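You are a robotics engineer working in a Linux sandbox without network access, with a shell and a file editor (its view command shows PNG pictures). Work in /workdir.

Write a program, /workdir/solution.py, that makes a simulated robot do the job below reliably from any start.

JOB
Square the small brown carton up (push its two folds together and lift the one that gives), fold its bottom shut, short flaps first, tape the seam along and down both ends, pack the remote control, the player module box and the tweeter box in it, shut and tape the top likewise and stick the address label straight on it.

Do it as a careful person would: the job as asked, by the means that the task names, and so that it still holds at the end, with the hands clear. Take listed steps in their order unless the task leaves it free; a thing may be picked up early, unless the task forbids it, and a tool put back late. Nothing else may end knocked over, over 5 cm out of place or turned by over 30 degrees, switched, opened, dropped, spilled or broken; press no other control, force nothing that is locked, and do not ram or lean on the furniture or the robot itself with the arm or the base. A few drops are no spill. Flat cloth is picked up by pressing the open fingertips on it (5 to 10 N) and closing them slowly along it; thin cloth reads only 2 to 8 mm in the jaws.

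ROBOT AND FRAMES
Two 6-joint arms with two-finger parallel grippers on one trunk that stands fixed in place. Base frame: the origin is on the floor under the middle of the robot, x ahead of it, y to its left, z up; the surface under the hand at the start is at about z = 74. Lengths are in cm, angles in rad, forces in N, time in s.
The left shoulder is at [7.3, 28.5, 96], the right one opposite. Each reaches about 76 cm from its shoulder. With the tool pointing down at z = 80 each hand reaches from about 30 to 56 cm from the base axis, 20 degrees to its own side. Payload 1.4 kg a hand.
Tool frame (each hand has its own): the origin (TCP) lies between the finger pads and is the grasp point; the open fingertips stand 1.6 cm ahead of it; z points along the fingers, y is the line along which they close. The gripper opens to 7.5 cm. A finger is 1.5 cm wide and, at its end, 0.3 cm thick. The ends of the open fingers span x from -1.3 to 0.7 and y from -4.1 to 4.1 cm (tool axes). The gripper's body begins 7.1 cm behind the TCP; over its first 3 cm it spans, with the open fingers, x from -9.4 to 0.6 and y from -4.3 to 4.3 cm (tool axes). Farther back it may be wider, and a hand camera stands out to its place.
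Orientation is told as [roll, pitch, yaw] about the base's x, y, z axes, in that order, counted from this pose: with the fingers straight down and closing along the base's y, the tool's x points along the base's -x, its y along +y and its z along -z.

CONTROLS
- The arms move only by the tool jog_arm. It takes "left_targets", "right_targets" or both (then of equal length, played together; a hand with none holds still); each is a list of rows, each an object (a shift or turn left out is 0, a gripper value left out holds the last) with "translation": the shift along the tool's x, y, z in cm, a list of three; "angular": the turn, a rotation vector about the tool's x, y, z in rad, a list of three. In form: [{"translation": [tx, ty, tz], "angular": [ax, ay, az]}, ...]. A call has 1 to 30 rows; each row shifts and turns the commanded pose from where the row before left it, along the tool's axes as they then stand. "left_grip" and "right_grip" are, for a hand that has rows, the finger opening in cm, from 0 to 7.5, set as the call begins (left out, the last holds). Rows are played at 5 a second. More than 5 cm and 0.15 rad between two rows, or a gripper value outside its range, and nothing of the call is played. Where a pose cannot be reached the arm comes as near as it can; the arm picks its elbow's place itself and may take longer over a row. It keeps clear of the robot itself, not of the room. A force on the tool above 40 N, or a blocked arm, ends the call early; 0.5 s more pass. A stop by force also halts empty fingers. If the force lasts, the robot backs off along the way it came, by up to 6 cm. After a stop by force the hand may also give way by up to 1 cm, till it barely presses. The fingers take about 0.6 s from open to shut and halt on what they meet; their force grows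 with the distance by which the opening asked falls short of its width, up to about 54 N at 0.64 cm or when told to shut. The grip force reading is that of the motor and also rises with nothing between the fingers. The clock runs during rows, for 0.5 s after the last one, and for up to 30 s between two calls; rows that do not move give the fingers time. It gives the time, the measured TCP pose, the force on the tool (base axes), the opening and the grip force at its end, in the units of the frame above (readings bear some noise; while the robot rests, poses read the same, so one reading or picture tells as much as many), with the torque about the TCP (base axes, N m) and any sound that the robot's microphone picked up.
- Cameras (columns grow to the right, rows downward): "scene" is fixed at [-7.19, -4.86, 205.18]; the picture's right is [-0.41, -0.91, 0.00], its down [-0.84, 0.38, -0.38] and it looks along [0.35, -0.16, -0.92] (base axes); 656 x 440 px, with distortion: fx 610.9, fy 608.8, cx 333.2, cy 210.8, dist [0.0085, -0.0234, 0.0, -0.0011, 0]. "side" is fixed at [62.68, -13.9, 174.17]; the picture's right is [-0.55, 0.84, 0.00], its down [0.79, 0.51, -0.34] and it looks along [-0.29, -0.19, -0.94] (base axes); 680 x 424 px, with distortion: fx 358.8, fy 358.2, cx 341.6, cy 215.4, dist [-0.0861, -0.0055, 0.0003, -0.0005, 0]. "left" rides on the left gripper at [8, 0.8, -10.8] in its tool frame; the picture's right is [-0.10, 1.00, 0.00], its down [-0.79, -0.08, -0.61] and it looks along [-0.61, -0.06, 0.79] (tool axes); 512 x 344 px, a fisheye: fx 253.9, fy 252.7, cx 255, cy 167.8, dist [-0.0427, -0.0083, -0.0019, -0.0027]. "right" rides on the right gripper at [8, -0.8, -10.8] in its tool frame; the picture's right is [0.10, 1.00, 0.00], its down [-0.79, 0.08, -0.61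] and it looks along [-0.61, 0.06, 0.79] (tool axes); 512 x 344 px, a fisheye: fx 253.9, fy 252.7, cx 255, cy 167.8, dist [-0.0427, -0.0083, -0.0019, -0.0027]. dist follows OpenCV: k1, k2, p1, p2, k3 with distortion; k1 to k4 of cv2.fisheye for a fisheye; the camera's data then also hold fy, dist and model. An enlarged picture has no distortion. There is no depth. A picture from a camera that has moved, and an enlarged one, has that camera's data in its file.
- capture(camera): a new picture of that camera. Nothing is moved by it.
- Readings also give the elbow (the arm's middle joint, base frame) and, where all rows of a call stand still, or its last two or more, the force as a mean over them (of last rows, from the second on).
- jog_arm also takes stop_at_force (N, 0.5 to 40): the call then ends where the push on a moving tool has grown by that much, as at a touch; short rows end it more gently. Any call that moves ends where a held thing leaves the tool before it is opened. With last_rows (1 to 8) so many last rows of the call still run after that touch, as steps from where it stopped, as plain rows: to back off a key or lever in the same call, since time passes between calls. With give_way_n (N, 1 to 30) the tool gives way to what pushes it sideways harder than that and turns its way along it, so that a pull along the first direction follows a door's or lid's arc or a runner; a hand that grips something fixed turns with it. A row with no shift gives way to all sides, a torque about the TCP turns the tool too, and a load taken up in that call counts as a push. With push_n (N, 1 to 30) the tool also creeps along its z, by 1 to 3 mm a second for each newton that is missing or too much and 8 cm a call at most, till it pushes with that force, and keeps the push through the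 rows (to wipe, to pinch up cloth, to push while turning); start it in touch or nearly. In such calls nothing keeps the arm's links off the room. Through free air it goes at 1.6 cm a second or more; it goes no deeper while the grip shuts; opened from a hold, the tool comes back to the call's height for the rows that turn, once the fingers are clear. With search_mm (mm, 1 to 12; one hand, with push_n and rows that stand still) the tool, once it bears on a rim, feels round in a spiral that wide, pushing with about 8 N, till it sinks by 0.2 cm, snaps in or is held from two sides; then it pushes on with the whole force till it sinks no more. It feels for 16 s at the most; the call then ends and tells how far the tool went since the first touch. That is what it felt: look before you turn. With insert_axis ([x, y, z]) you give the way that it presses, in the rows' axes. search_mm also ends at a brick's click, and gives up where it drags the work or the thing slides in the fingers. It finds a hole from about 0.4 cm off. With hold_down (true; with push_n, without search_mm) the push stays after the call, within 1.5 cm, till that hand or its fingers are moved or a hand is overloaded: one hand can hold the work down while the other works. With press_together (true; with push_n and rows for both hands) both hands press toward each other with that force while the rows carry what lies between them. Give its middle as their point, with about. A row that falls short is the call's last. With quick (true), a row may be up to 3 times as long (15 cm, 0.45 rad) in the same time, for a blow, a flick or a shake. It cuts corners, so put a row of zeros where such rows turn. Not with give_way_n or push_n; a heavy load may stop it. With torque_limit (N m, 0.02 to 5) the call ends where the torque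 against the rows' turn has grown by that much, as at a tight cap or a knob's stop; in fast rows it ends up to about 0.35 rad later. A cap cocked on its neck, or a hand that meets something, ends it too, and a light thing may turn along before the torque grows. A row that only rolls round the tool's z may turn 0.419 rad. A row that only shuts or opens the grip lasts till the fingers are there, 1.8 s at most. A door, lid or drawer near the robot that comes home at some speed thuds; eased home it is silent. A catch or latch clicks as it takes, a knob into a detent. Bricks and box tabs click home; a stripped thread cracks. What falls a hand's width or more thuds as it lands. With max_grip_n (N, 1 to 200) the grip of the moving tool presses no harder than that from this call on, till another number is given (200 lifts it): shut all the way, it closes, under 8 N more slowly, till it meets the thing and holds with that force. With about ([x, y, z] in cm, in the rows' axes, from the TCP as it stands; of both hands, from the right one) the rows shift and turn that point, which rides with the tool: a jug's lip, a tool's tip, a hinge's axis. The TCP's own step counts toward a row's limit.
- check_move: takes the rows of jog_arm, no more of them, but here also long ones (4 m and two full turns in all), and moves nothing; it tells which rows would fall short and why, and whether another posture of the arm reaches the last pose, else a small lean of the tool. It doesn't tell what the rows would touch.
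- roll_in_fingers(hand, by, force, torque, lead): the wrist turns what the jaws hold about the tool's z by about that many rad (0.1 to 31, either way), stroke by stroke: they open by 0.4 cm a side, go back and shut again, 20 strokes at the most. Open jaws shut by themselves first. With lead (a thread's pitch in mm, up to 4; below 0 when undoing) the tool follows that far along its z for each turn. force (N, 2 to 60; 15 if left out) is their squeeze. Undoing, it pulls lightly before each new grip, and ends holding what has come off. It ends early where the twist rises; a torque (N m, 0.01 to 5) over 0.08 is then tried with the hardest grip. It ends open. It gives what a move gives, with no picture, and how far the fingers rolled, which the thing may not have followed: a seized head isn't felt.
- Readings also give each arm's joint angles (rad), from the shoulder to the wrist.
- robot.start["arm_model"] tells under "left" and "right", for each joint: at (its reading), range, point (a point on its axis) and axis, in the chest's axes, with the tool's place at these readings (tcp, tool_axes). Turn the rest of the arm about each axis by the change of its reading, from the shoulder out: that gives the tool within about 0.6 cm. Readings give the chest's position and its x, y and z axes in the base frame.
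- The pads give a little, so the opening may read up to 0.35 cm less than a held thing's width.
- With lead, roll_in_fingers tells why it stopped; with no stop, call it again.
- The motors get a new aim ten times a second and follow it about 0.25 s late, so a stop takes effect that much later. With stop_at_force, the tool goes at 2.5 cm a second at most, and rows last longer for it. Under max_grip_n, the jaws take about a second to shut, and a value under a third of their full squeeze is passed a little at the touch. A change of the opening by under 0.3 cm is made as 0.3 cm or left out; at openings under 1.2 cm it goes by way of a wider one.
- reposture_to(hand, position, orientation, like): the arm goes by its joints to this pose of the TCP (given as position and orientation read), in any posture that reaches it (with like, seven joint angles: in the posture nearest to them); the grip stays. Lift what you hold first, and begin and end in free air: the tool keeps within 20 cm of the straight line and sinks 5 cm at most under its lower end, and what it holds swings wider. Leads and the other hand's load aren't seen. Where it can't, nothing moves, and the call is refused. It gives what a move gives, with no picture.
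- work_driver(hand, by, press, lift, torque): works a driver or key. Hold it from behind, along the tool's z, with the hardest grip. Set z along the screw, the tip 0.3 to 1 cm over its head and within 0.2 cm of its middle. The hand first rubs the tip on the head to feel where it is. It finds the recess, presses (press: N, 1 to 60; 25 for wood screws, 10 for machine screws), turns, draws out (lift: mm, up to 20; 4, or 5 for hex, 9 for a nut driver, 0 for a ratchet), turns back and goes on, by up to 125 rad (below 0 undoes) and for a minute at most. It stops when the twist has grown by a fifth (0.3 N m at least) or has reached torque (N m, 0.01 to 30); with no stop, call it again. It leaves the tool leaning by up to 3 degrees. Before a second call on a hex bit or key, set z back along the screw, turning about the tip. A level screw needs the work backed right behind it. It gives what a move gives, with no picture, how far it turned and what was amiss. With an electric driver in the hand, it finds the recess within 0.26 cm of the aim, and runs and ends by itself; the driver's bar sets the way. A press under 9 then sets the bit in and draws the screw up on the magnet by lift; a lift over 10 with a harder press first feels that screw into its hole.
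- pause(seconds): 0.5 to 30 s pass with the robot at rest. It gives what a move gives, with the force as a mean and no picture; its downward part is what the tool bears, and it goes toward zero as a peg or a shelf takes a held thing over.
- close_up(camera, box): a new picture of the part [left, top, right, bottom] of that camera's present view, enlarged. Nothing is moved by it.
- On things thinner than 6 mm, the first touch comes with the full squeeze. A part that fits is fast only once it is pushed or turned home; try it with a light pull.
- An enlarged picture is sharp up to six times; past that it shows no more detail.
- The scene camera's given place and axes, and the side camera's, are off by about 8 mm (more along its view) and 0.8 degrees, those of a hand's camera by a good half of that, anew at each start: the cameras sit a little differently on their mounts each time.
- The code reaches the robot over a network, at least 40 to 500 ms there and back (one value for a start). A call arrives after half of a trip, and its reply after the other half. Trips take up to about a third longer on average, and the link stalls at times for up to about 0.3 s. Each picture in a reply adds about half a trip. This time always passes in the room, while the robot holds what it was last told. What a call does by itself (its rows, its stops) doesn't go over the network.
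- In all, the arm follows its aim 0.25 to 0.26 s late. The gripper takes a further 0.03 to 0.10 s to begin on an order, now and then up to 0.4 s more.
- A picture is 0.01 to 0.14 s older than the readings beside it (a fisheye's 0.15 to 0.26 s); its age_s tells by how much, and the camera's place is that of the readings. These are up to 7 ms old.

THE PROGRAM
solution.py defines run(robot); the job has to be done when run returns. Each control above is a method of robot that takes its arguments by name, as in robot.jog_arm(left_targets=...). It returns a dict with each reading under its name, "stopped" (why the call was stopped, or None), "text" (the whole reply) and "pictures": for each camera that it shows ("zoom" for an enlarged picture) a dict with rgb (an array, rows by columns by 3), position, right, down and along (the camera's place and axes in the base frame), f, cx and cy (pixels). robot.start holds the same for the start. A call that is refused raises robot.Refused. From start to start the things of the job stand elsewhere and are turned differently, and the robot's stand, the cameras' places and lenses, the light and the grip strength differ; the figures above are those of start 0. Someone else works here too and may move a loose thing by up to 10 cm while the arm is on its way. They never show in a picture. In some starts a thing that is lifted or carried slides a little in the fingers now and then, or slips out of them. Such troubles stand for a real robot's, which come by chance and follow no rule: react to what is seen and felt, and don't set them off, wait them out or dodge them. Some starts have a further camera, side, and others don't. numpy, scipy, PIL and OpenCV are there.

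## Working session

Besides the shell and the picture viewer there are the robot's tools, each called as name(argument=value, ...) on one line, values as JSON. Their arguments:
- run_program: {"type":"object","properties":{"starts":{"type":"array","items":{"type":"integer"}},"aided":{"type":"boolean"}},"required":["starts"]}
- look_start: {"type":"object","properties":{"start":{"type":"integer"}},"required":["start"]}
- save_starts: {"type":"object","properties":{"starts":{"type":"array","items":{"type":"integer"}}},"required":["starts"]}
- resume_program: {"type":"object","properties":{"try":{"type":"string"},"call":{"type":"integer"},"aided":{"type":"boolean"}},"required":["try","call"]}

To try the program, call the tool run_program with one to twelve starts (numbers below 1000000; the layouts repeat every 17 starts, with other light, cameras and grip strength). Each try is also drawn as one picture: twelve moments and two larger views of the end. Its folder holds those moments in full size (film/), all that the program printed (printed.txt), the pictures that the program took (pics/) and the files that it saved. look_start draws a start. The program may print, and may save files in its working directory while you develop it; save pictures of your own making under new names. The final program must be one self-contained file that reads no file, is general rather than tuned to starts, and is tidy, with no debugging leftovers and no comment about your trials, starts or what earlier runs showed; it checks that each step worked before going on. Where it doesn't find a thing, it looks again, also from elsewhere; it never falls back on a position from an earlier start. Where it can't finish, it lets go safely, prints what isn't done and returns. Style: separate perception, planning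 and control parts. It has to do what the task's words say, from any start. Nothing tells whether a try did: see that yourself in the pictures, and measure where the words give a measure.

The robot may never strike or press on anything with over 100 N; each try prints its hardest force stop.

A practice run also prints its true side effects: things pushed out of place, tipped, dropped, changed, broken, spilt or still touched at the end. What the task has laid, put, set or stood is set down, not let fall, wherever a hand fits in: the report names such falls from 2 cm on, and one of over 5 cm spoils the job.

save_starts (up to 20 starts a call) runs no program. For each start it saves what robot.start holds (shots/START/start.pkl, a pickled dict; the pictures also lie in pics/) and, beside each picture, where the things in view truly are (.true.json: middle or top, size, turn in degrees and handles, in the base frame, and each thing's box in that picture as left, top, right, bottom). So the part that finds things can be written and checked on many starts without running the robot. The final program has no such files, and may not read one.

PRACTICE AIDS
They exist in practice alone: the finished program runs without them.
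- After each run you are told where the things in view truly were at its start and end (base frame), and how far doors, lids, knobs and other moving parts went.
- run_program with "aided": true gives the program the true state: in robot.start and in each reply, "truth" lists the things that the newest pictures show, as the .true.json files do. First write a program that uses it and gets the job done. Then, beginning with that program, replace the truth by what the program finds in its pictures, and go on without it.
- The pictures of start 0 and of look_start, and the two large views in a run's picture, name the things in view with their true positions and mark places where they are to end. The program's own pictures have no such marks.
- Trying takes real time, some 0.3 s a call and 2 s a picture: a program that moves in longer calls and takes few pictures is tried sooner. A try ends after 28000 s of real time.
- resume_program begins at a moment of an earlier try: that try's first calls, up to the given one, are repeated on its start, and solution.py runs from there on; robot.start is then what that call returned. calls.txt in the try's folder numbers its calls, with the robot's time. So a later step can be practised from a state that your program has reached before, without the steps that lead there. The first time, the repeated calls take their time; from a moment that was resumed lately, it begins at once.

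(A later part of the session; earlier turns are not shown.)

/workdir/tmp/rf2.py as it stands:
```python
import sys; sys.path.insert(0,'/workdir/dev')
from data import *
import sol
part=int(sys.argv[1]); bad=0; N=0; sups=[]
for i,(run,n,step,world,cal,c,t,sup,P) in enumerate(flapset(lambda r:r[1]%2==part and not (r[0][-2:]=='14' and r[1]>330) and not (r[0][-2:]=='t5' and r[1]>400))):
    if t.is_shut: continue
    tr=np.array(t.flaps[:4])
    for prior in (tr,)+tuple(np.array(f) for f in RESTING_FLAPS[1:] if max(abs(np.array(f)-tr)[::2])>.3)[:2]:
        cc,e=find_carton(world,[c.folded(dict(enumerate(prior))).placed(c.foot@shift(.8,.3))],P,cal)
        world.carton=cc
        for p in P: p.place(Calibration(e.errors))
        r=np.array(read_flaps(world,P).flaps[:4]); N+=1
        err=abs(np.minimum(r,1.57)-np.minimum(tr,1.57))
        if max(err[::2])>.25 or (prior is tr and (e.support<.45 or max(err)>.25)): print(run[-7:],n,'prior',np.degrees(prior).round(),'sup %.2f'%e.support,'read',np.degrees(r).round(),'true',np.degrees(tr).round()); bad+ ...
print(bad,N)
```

```bash
cd /workdir; head -60 /tmp/bash_jobs.1000/5fec8c7ae952/stdout; nproc; env | grep -i thread
```

```text
_start0 156 prior [49 88 49 88] sup 0.42 read [ 4 -2 35 88] true [1 0 1 0]
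start13 140 prior [29 84 0 84] sup 0.51 read [19 -2 -0 -2] true [ 0 0 1 -0]
start13 140 prior [49 88 49 88] sup 0.43 read [40 -2 4 -2] true [ 0 0 1 -0]
start14 198 prior [ 0 -0 1 0] sup 0.40 read [1 0 1 1] true [ 0 -0 1 0]
start14 198 prior [49 88 49 88] sup 0.30 read [ 4 4 48 -2] true [ 0 -0 1 0]
start14 266 prior [49 88 49 88] sup 0.38 read [70 88 -2 88] true [ 6 63 -1 68]
_start2 140 prior [49 88 49 88] sup 0.40 read [26 -2 -2 21] true [ 0 -0 -0 1]
_start2 196 prior [49 88 49 88] sup 0.52 read [-2 88 46 88] true [-0 98 -0 98]
_start2 262 prior [ 0 63 0 63] sup 0.46 read [10 90 1 65] true [90 90 3 90]
_start2 262 prior [29 84 0 84] sup 0.55 read [43 87 1 83] true [90 90 3 90]
_start3 216 prior [49 88 49 88] sup 0.45 read [72 88 46 73] true [-1 86 -2 69]
_start5 206 prior [ 0 0 1 -0] sup 0.44 read [0 0 1 0] true [ 0 0 1 -0]
_start5 206 prior [49 88 49 88] sup 0.39 read [38 -2 -2 88] true [ 0 0 1 -0]
_start5 228 prior [29 84 0 84] sup 0.40 read [28 -2 -0 -2] true [-1 0 1 -0]
_start5 228 prior [49 88 49 88] sup 0.33 read [33 4 32 -2] true [-1 0 1 -0]
_start5 264 prior [49 88 49 88] sup 0.42 read [44 88 -2 87] true [27 81 -1 86]
_start7 332 prior [49 88 49 88] sup 0.43 read [-2 88 44 88] true [-0 92 -1 66]
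_start7 808 prior [49 88 49 88] sup 0.43 read [ 4 4 53 88] true [ 1 -0 -1 -0]
_start7 948 prior [ 0 63 0 63] sup 0.43 read [27 64 0 64] true [28 85 45 87]
_start9 178 prior [49 88 49 88] sup 0.48 read [-2 88 39 90] true [-0 93 0 92]
_start9 728 prior [49 88 49 88] sup 0.44 read [-2 88 41 88] true [ 0 94 -2 94]
21 207
_start0 211 prior [49 88 49 88] sup 0.46 read [-2 88 42 88] true [-0 93 0 92]
_start0 455 prior [49 88 49 88] sup 0.38 read [-2 4 23 -2] true [ 1 0 0 -0]
start13 135 prior [49 88 49 88] sup 0.40 read [10 -2 15 88] true [ 0 0 1 -0]
start13 171 prior [29 84 0 84] sup 0.48 read [15 -2 -2 -2] true [ 0 0 1 -0]
start13 191 prior [49 88 49 88] sup 0.44 read [ 4 88 38 88] true [ 0 88 -1 68]
start13 255 prior [49 88 49 88] sup 0.51 read [ 4 88 39 88] true [ 5 91 -2 87]
start13 317 prior [ 0 63 0 63] sup 0.38 read [44 63 2 60] true [ 37 88 41 127]
start13 317 prior [29 84 0 84] sup 0.43 read [45 85 1 84] true [ 37 88 41 127]
start13 593 prior [49 88 49 88] sup 0.30 read [10 -2 27 -2] true [-0 0 1 -0]
start14 193 prior [49 88 49 88] sup 0.40 read [-2 4 16 88] true [ 0 -0 1 0]
start14 249 prior [49 88 49 88] sup 0.43 read [-2 88 41 88] true [-0 88 -1 68]
start14 271 prior [29 84 0 84] sup 0.38 read [24 84 -0 84] true [ 6 63 -1 68]
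start14 295 prior [ 5 78 -1 68] sup 0.20 read [ 1 76 -1 64] true [ 5 78 -1 68]
start14 295 prior [29 84 0 84] sup 0.19 read [21 83 0 84] true [ 5 78 -1 68]
start14 295 prior [49 88 49 88] sup 0.17 read [52 88 73 88] true [ 5 78 -1 68]
_start3 319 prior [29 84 0 84] sup 0.43 read [36 84 56 84] true [84 89 56 90]
_start5 201 prior [49 88 49 88] sup 0.38 read [38 88 35 -2] true [ 0 0 1 -0]
_start5 247 prior [49 88 49 88] sup 0.38 read [44 88 52 88] true [ -2 103 -2 93]
_start5 359 prior [29 84 0 84] sup 0.39 read [30 84 50 84] true [53 88 53 88]
_start7 277 prior [49 88 49 88] sup 0.39 read [-2 -2 46 88] true [ 0 -0 1 0]
_start7 349 prior [49 88 49 88] sup 0.48 read [ 4 61 37 67] true [ 4 61 -1 66]
_start7 385 prior [49 88 49 88] sup 0.45 read [ 4 88 48 88] true [ 4 87 -2 87]
_start7 407 prior [49 88 49 88] sup 0.44 read [33 88 44 88] true [27 79 -1 88]
_start7 829 prior [49 88 49 88] sup 0.39 read [-2 4 61 -2] true [ 1 -0 -1 -0]
_start7 857 prior [49 88 49 88] sup 0.45 read [-2 88 40 88] true [ 0 86 -2 87]
_start7 921 prior [ 0 63 0 63] sup 0.35 read [44 64 -0 60] true [33 86 48 91]
_start7 921 prior [29 84 0 84] sup 0.47 read [33 84 -0 83] true [33 86 48 91]
_start9 631 prior [49 88 49 88] sup 0.40 read [60 -2 -2 -2] true [ 1 0 -1 0]
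28 267
2
```

```bash
cd /workdir; ls; wc -l src/*.py; cat solution.py
```

```text
dev
pics
runs
shots
solution.py
src
start0
tmp
   165 src/a_geometry.py
   296 src/b_models.py
   155 src/c1_pictures.py
   106 src/c2_search.py
   192 src/c3_fit.py
    65 src/c4_eyes.py
   187 src/c5_things.py
   190 src/d1_planning.py
   459 src/d2_plans.py
   166 src/d3_places.py
   219 src/e_control.py
   211 src/f_work.py
    34 src/g1_survey.py
    78 src/g2_things.py
   169 src/g3_carton.py
   129 src/g4_tape.py
    94 src/g5_pack.py
    56 src/h_run.py
  2971 total
import sys; sys.path.insert(0,'/workdir/dev')
from harness import *
G.abort=False; G.patience=6
def run(robot): auto(robot)
```

```bash
cd /workdir; cat src/a_geometry.py src/b_models.py
```

```text
"""Square up, fold, tape, pack and label the small brown carton with two arms.

Lengths are in cm, angles in rad, forces in N. A pose is a 4x4 matrix, and most
functions take whole stacks of them. The parts of the program are

    geometry and models   shapes and sizes of the robot and of the things
    perception            finds the things in pictures and calibrates the arms
    planning              chooses places, hand postures and ways between them
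    control               drives the soft arms along planned ways
    the job               the steps in their order, each with its check
"""
import re
import time
from contextlib import suppress
from dataclasses import dataclass, field, replace
from functools import partial
from itertools import product

import cv2
import numpy as np
from scipy import ndimage
from scipy.linalg import block_diag
from scipy.sparse.csgraph import dijkstra
from scipy.spatial.transform import Rotation

# =============================================================================
# Geometry
# =============================================================================

X, Y, Z = np.eye(3)
QUARTER = np.pi / 2


def vec(x=0., y=0., z=0.):
    return np.stack(np.broadcast_arrays(x, y, z), -1).astype(float)


def norm(v):
    return np.sqrt(np.einsum('...i,...i', v, v))


def unit(v):
    return v / (norm(v)[..., None] + 1e-12)


def wrap(angle, period=2 * np.pi):
    return (angle + period / 2) % period - period / 2


def at(point):
    """The unturned pose at a point."""
    point = np.asarray(point, float)
    pose = np.zeros(point.shape[:-1] + (4, 4)) + np.eye(4)
    pose[..., :3, 3] = point
    return pose


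def shift(x=0., y=0., z=0.):
    return at(vec(x, y, z))


def turn(axis, angle):
    """A rotation about one unit axis."""
    x, y, z = axis
    cross = np.array([[0, -z, y, 0], [z, 0, -x, 0], [-y, x, 0, 0], [0, 0, 0, 0]])
    angle = np.asarray(angle, float)[..., None, None]
    return np.eye(4) + np.sin(angle) * cross + (1 - np.cos(angle)) * (cross @ cross)


def twist(six):
    """The pose for a shift followed by a rotation vector."""
    return at(six[:3]) @ turn(unit(six[3:]), norm(six[3:]))


def rotation_vector(pose):
    return Rotation.from_matrix(pose[..., :3, :3]).as_rotvec()


def origin(pose):
    return pose[..., :3, 3]


def heading(pose):
    return np.arctan2(pose[..., 1, 0], pose[..., 0, 0])


def rotate(pose, vector):
    return np.einsum('...ij,...j->...i', pose[..., :3, :3], vector)


def apply(pose, point):
    return rotate(pose, point) + origin(pose)


def inverse(pose):
    result = at(-np.einsum('...ji,...j->...i', pose[..., :3, :3], origin(pose)))
    result[..., :3, :3] = np.swapaxes(pose[..., :3, :3], -1, -2)
    return result


def attitude(pose):
    """The rotation of a pose alone."""
    return at(-origin(pose)) @ pose


def blend(first, last, share):
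    """Poses on the straight way between two."""
    share = np.asarray(share, float)
    spin = rotation_vector(inverse(first) @ last)
    return at(share[..., None] * (origin(last) - origin(first))) @ first @ turn(unit(spin), share * norm(spin))


def distance(first, last):
    """How far apart and how much turned two poses are."""
    step = inverse(first) @ last
    return norm(origin(step)), np.arccos(np.clip(np.einsum('...ii', step) / 2 - 1, -1, 1))


def grid(*ranges):
    """All combinations of the values, as one column for each range."""
    return [column.ravel() for column in np.meshgrid(*ranges, indexing='ij')]


def span(low, high, step):
    return np.linspace(low, high, int(round(abs(high - low) / step)) + 1)


class Boxes:
    """A set of cuboids, given by the poses of their middles and their sizes."""

    def __init__(self, poses=(), sizes=()):
        self.poses = np.reshape(poses, (-1, 4, 4))
        self.sizes = np.reshape(sizes, (-1, 3)).astype(float)

    def __add__(self, other):
        return Boxes(np.concatenate([self.poses, other.poses]), np.concatenate([self.sizes, other.sizes]))

    def without(self, *numbers):
        return Boxes(np.delete(self.poses, numbers, 0), np.delete(self.sizes, numbers, 0))

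    def rim_points(self):
        """Points along the upper and lower edges of the boxes."""
        steps = vec(*grid(span(-.5, .5, .25), span(-.5, .5, .5), [-.5, .5]))
        return apply(self.poses[:, None], self.sizes[:, None] * steps).reshape(-1, 3)

    def gap(self, points):
        """The distance of points from the nearest box, negative inside it."""
        flat = np.ascontiguousarray(np.reshape(points, (-1, 3)).T, np.float32)
        nearest = np.full(flat.shape[1], 99, np.float32)
        for back, size in zip(np.float32(inverse(self.poses)), np.float32(self.sizes)):
            beyond = np.abs(back[:3, :3] @ flat + back[:3, 3:]) - size[:, None] / 2
            gap = np.sqrt((np.maximum(beyond, 0) ** 2).sum(0)) + np.minimum(beyond.max(0), 0)
            nearest = np.minimum(nearest, gap)
        return nearest.reshape(np.shape(points)[:-1])

    def hide(self, eye, points):
        """Which points lie behind a box, seen from the eye."""
        hidden = np.zeros(len(points), bool)
        for back, size in zip(inverse(self.poses), self.sizes):
            start = apply(back, eye)
            way = back[:3, :3] @ (points - eye).T + 1e-9
            near, far = (-size / 2 - start)[:, None] / way, (size / 2 - start)[:, None] / way
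            enter, leave = np.minimum(near, far).max(0), np.maximum(near, far).min(0)
            hidden |= (enter < leave) & (enter < 1) & (leave > 0)
        return hidden


# =============================================================================
# Model of the robot
# =============================================================================

LEFT, RIGHT = HANDS = 'left', 'right'
SIDE = {LEFT: -1, RIGHT: 1}
OTHER = {LEFT: RIGHT, RIGHT: LEFT}
SHOULDER = {LEFT: vec(6, 30, 96), RIGHT: vec(6, -30, 96)}
TABLE_Z = 74.

# The joints: swing, shoulder, elbow, wrist pitch, wrist yaw, roll.
JOINT_LOW = np.array([-2.583, -1.536, .035, -1.536, -1.536, -2.059])
JOINT_HIGH = np.array([2.583, 2.059, 3.054, 1.536, 1.536, 2.059])
CM_PER_RAD = 12.
JOINT_AXES = np.array([Z, Y, Y, Y, X, Z])
JOINT_STIFFNESS = np.array([8000., 8000, 8000, 1000, 1000, 1000])
# The links bend too, unseen by the motors, by this share of what the joints give.
FLEX = .18
HAND_WEIGHT, HAND_BALANCE = 6.5, vec(-3, 0, -9)
LINKS = at([[0, 0, 0], [2, 0, 0], [0, 0, 26.4], [-6, 0, 24.5], [0, 0, 7.4], [0, 0, 3.55], [4.4, 0, 13.08]])

WIDE_OPEN = 7.5
TIP = vec(-.3, 0, 1.6)
TIP_HALF = vec(.8, .3, 0)

# Balls (x, y, z, radius) that cover the arm, each in the frame of its link.
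FINGER_BALLS = np.array([[-.3, .2, 1.1, .6], [-.8, .4, -.5, 1], [-.3, .6, -2.4, 1], [-2.6, .6, -2.3, 1.1],
                         [-.5, 1.2, -4.9, 1.3], [-3, 1.2, -4.7, 1.4], [-5.6, 1.2, -5.4, 1.4], [-8.1, 1.2, -6.3, 1.3]])
GRIPPER_BALLS = np.array([[x, y, -8, 1.7] for x in (-7.7, -4.4, -1) for y in (-2.9, 0, 2.9)]
                         + [[-4.4, 0, -11.8, 3.2], [-7.8, 0, -11, 1.9], [-4.4, 0, -16.6, 3.5],
                            [2, 0, -12.4, .9], [5, 0, -12.4, .9], [8.4, 0, -12, 1.9]])
LINK_BALLS = {4: np.array([[-4.5, 0, 0, 3.4]]),
              3: np.array([[0, 0, 0, 5.]]),
              2: np.array([[-6, 0, z, 3.7] for z in (18, 13, 8, 3)] + [[-2, 0, 0, 6.5]]),
              1: np.array([[0, 0, z, 4.] for z in (19, 13, 7)])}
HAND_BALLS = 2 * len(FINGER_BALLS) + len(GRIPPER_BALLS) + 2
UPPER_ARM = slice(HAND_BALLS + 5, HAND_BALLS + 8)

TRUNK = Boxes(at([[4.1, 0, 82.6], [-6, 0, 125], [6, 30, 93], [6, -30, 93], [4.2, 30, 87.5], [4.2, -30, 87.5]]),
              [[24.4, 86.8, 6.6], [9, 10, 80], [11.5, 11.5, 15], [11.5, 11.5, 15], [11.5, 18, 4], [11.5, 18, 4]])
TABLE = Boxes(shift(40, 0, TABLE_Z - 10), [300, 300, 20])


def bearing(hand, point):
    """The direction of a point from a shoulder."""
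    return np.arctan2(*(point - SHOULDER[hand])[1::-1])


def link_poses(hand, joints):
    """The poses of the six links and of the tool."""
    poses = [at(SHOULDER[hand])]
    for index, axis in enumerate(JOINT_AXES):
        poses.append(poses[-1] @ LINKS[index] @ turn(axis, joints[..., index]))
    return poses[1:] + [poses[-1] @ LINKS[6]]


def tool_pose(hand, joints):
    return link_poses(hand, joints)[6]


def solve_joints(hand, pose):
    """The joint angles for a tool pose, and how far it is within the arm's span."""
    upper, fore, crook = 26.4, np.hypot(6, 24.5), np.arctan2(6, 24.5)
    wrist = apply(pose, vec(-4.4, 0, -16.63)) - SHOULDER[hand]
    swing = np.arctan2(wrist[..., 1], wrist[..., 0])
    axes = turn(Z, -swing) @ pose
    pitch = wrap(np.arctan2(axes[..., 0, 2], axes[..., 2, 2]) - 2.35) + 2.35
    out = norm(wrist[..., :2]) - 2 - 7.4 * np.sin(pitch)
    rise = wrist[..., 2] - 7.4 * np.cos(pitch)
    length = np.hypot(out, rise)
    bend = np.arccos(np.clip((length ** 2 - upper ** 2 - fore ** 2) / (2 * upper * fore), -1, 1))
    shoulder = np.arctan2(out, rise) - np.arctan2(fore * np.sin(bend), upper + fore * np.cos(bend))
    joints = np.stack([swing, shoulder, bend + crook, pitch - shoulder - bend - crook,
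                       -np.arcsin(np.clip(axes[..., 1, 2], -1, 1)), np.arctan2(axes[..., 1, 0], axes[..., 1, 1])], -1)
    return joints, np.minimum(upper + fore - length, norm(wrist[..., :2]) - 6)


def wrench_at(pose, point, force):
    """The force and the torque (N cm) about the TCP for a force at a point of the tool."""
    torque = np.cross(rotate(pose, point), force)
    return np.concatenate([np.broadcast_to(force, torque.shape), torque], -1)


def deflection(hand, joints, wrench):
    """How far the joints give when the tool exerts a wrench."""
    poses = np.stack(link_poses(hand, joints), -3)
    force, torque = wrench[..., None, :3], wrench[..., None, 3:]
    moments = np.cross(origin(poses[..., 6:, :, :]) - origin(poses[..., :6, :, :]), force) + torque
    return (rotate(poses[..., :6, :, :], JOINT_AXES) * moments).sum(-1) / JOINT_STIFFNESS


def place_balls(pose, balls):
    centres = balls[..., :3] @ np.swapaxes(pose[..., :3, :3], -1, -2) + origin(pose)[..., None, :]
    return np.concatenate([centres, np.broadcast_to(balls[..., 3:], centres.shape[:-1] + (1,))], -1)


class Arm:
    """An arm as it truly is. Joint angles are those that its motors read.

    Its errors are six joint offsets, its sag, and the shift and tilt of its foot.
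    """
    # The readings are zeroed so that, in this posture, the joint offsets do not displace the TCP.
    ZEROED = np.array([0, .3, 1.9, np.pi - 2.2, 0, 0])

    def __init__(self, hand, errors):
        self.hand, self.errors = hand, errors
        read, true = origin(tool_pose(hand, np.array([self.ZEROED, self.ZEROED + self._offsets(self.ZEROED)])))
        self.foot = at(read) @ twist(np.r_[errors[7:12], 0]) @ at(-true)

    def _offsets(self, joints):
        weight = wrench_at(tool_pose(self.hand, joints), HAND_BALANCE, -HAND_WEIGHT * Z)
        return self.errors[:6] + (1 + self.errors[6]) * FLEX * deflection(self.hand, joints, weight)

    def pose(self, joints):
        return self.foot @ tool_pose(self.hand, joints + self._offsets(joints))

    def solve(self, pose):
        """The joint angles for a tool pose, and the least room to a limit (negative: out of reach)."""
        joints, room = solve_joints(self.hand, inverse(self.foot) @ pose)
        joints = joints - self._offsets(joints)
        return joints, np.minimum(room, CM_PER_RAD * np.minimum(joints - JOINT_LOW, JOINT_HIGH - joints).min(-1))

    def balls(self, joints, opening, load=None, lead=0.):
        """Balls that cover the arm, from the fingertips to the upper arm, and then those of its load.

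        Each is given twice: where it is, and where the robot reckons it to be by a command that leads the joints.
        """
        finger = FINGER_BALLS + [0, opening / 2, 0, 0]
        fingers = np.stack([finger, finger * [1, -1, 1, 1]], 1).reshape(-1, 4)
        parts = [(6, fingers), (6, GRIPPER_BALLS), *LINK_BALLS.items()] + ([] if load is None else [(6, load)])
        true = [self.foot @ pose for pose in link_poses(self.hand, joints + self._offsets(joints))]
        return np.concatenate([np.concatenate([place_balls(poses[link], balls) for link, balls in parts], -2)
                               for poses in (true, link_poses(self.hand, joints + lead))], -1)


def ball_gaps(some, others):
    """For each of some balls, the distance to the nearest of the others."""
    a, b = np.float32(some[..., :3] - vec(30, 0, 90)), np.float32(others[..., :3] - vec(30, 0, 90))
    square = (a * a).sum(-1)[..., None] + (b * b).sum(-1)[..., None, :] - 2 * a @ np.swapaxes(b, -1, -2)
    return (np.sqrt(np.abs(square)) - np.float32(others[..., None, :, 3])).min(-1) - some[..., 3]


def posture(yaw=0., tilt=0., lean=0.):
    """Fingers down with the gripper's body toward yaw, then tilted that way and leant to its left."""
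    return turn(Z, yaw) @ turn(Y, -np.asarray(tilt)) @ turn(X, lean) @ turn(Y, np.pi)


def tip_at(point, postures, tool_point=TIP):
    """Tool poses that put a point of the tool on a point."""
    return at(point) @ postures @ at(-tool_point)


def touch(point, normal, postures, tool_point=TIP):
    """Tool poses in which a fingertip just touches a surface with this outward normal."""
    lead = np.abs(rotate(inverse(postures), normal)) @ TIP_HALF
    return tip_at(point + lead[..., None] * normal, postures, tool_point)


# =============================================================================
# Models of the things
# =============================================================================

LENGTH, WIDTH, FLAP, CARD = 20., 14., 7., .36
LONG_HINGE, SHORT_HINGE = 4.82, 4.44
LID = LONG_HINGE + CARD / 2
NEAR, RIGHT_END, FAR, LEFT_END = range(4)
LONG_FLAPS, SHORT_FLAPS = (NEAR, FAR), (LEFT_END, RIGHT_END)
END = {LEFT: LEFT_END, RIGHT: RIGHT_END}
FLAT = .035
OPEN, SHUT, NEARLY_SHUT = (0.,) * 4, (QUARTER,) * 4, 1.3


@dataclass(frozen=True)
class Carton:
    """A tube of four walls with four flaps at either mouth.

    Its x runs to the right end wall. Upright, its first four flaps are the upper
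    ones; lying, they are the near ones. A flap's angle is 0 in line with its wall.
    """
    x: float
    y: float
    yaw: float
    upright: bool = False
    shear: float = QUARTER
    flaps: tuple = (0.,) * 8

    @property
    def height(self):
        """The height of the tube's middle above the table."""
        if self.upright:
            return max(LID, LONG_HINGE + FLAP * np.cos(min(self.flaps[4::2])))
        return CARD + WIDTH / 2 * np.sin(self.shear)

    @property
    def is_shut(self):
        """Whether the long flaps at its first mouth lie flat."""
        return min(self.flaps[NEAR], self.flaps[FAR]) > NEARLY_SHUT

    @property
    def foot(self):
        return shift(self.x, self.y, TABLE_Z) @ turn(Z, self.yaw)

    @property
    def middle(self):
        return self.foot @ shift(z=self.height)

    @property
    def top(self):
        return self.middle @ shift(z=LID)

    def walls(self):
        """The middles of the walls: x along the wall, y inward, z toward the first mouth."""
        along, across = X * LENGTH / 2, rotate(turn(Z, self.shear), X * WIDTH / 2)
        tube = self.middle @ turn(X, 0 if self.upright else QUARTER)
        return (tube @ at([-across, along, across, -along]) @ turn(Z, [0, self.shear, np.pi, np.pi + self.shear])
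                @ shift(y=-CARD / 2))

    def hinges(self):
        """The middles of the eight hinges: y inward, z along the unfolded flap."""
        walls, up = self.walls(), shift(z=[LONG_HINGE, SHORT_HINGE] * 2)
        return np.concatenate([walls @ up, walls @ turn(Y, np.pi) @ up])

    def boxes(self):
        flaps = self.hinges() @ turn(X, -np.array(self.flaps)) @ shift(z=FLAP / 2)
        return Boxes(np.concatenate([self.walls(), flaps]),
                     [[LENGTH, CARD, 2 * LONG_HINGE], [WIDTH, CARD, 2 * SHORT_HINGE]] * 2
                     + [[LENGTH - .3, CARD, FLAP], [WIDTH - .5, CARD, FLAP]] * 4)

    def placed(self, foot):
        return replace(self, x=foot[0, 3], y=foot[1, 3], yaw=heading(foot))

    def rolled(self):
        """The carton after a quarter turn that brings its near side up."""
        order = (6, 5, 4, 7, 2, 1, 0, 3) if self.upright else range(8)
        return replace(self, upright=not self.upright, flaps=tuple(self.flaps[index] for index in order))

    def folded(self, angles):
        """The same carton with some flaps at other angles."""
        return replace(self, flaps=tuple(angles.get(index, angle) for index, angle in enumerate(self.flaps)))


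# The tape gun's x runs from its handle to its roller, its z out of the red hub.
GUN, GUN_LYING = 'tape gun', shift(z=2.9)
ROLLER, ROLLER_RADIUS = vec(14.15, -5.05), 1.2
HUB, HUB_RADIUS = vec(3.7, .82, 2.25), 3.55
HANDLE_Y, HANDLE_WIDTH = -1.95, 2.2
GUN_WEIGHT, GUN_BALANCE = 4.3, vec(1.5, -.3)
GUN_BALLS = np.array([[*ROLLER[:2], z, 1.3] for z in (-1.8, 0, 1.8)] + [[11, -2.8, 0, 2.]]
                     + [[HUB[0] + 2.7 * np.cos(a), HUB[1] + 2.7 * np.sin(a), 0, 3.] for a in np.arange(8) * np.pi / 4]
                     + [[x, HANDLE_Y, 0, 1.7] for x in (-14, -11.5, -9, -6.5, -4)])

# The things to pack: their sizes, with the jaws closing along y, and their colours.
GOODS = {'remote control': (vec(12.5, 4.2, 1.9), 'grey'),
         'player module box': (vec(10.5, 4.2, 2.8), 'green'),
         'tweeter box': (vec(5.6, 5.2, 3.6), 'blue')}


def symmetries(name):
    """The turns after which a thing can be held just as well."""
    length, width, _ = GOODS[name][0]
    return np.arange(0, 4, 1 if length < width + 1 else 2) * QUARTER


# The label's x runs from its free end onto the feeder.
LABEL, LABEL_Z, LABEL_HOLD = vec(10, 6.2, .04), 7.5, 4.6
FEEDER, FEEDER_AHEAD = vec(11.8, 12, 7.45), 3.25

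# The leaflet leans back, toward its y, from its lower edge.
LEAFLET, LEAFLET_LEAN = vec(42, .4, 29), .43


def standing(foot, size):
    """A box that stands on a pose."""
    return Boxes(foot @ shift(z=size[2] / 2), size)


def on_table(x, y, yaw):
    return shift(x, y, TABLE_Z) @ turn(Z, yaw)


def planar(pose):
    return pose[0, 3], pose[1, 3], heading(pose)


def bulk(name, foot):
    """The room that a thing takes up on the table."""
    if name == 'leaflet':
        sides = foot @ shift(y=[0, 19.3]) @ turn(X, [-LEAFLET_LEAN, .27])
        return Boxes(sides @ shift(z=LEAFLET[2] / 2), [LEAFLET + 2] * 2)
    if name == 'label':
        return standing(foot @ shift(FEEDER_AHEAD), FEEDER) + standing(foot @ shift(z=LABEL_Z), LABEL)
    if name == GUN:
        return standing(foot @ shift(6.6), vec(17.5, 12.5, 5.8)) + standing(foot @ shift(-8, HANDLE_Y), vec(15, 2.4, 4.5))
    return standing(foot, GOODS[name][0])
```

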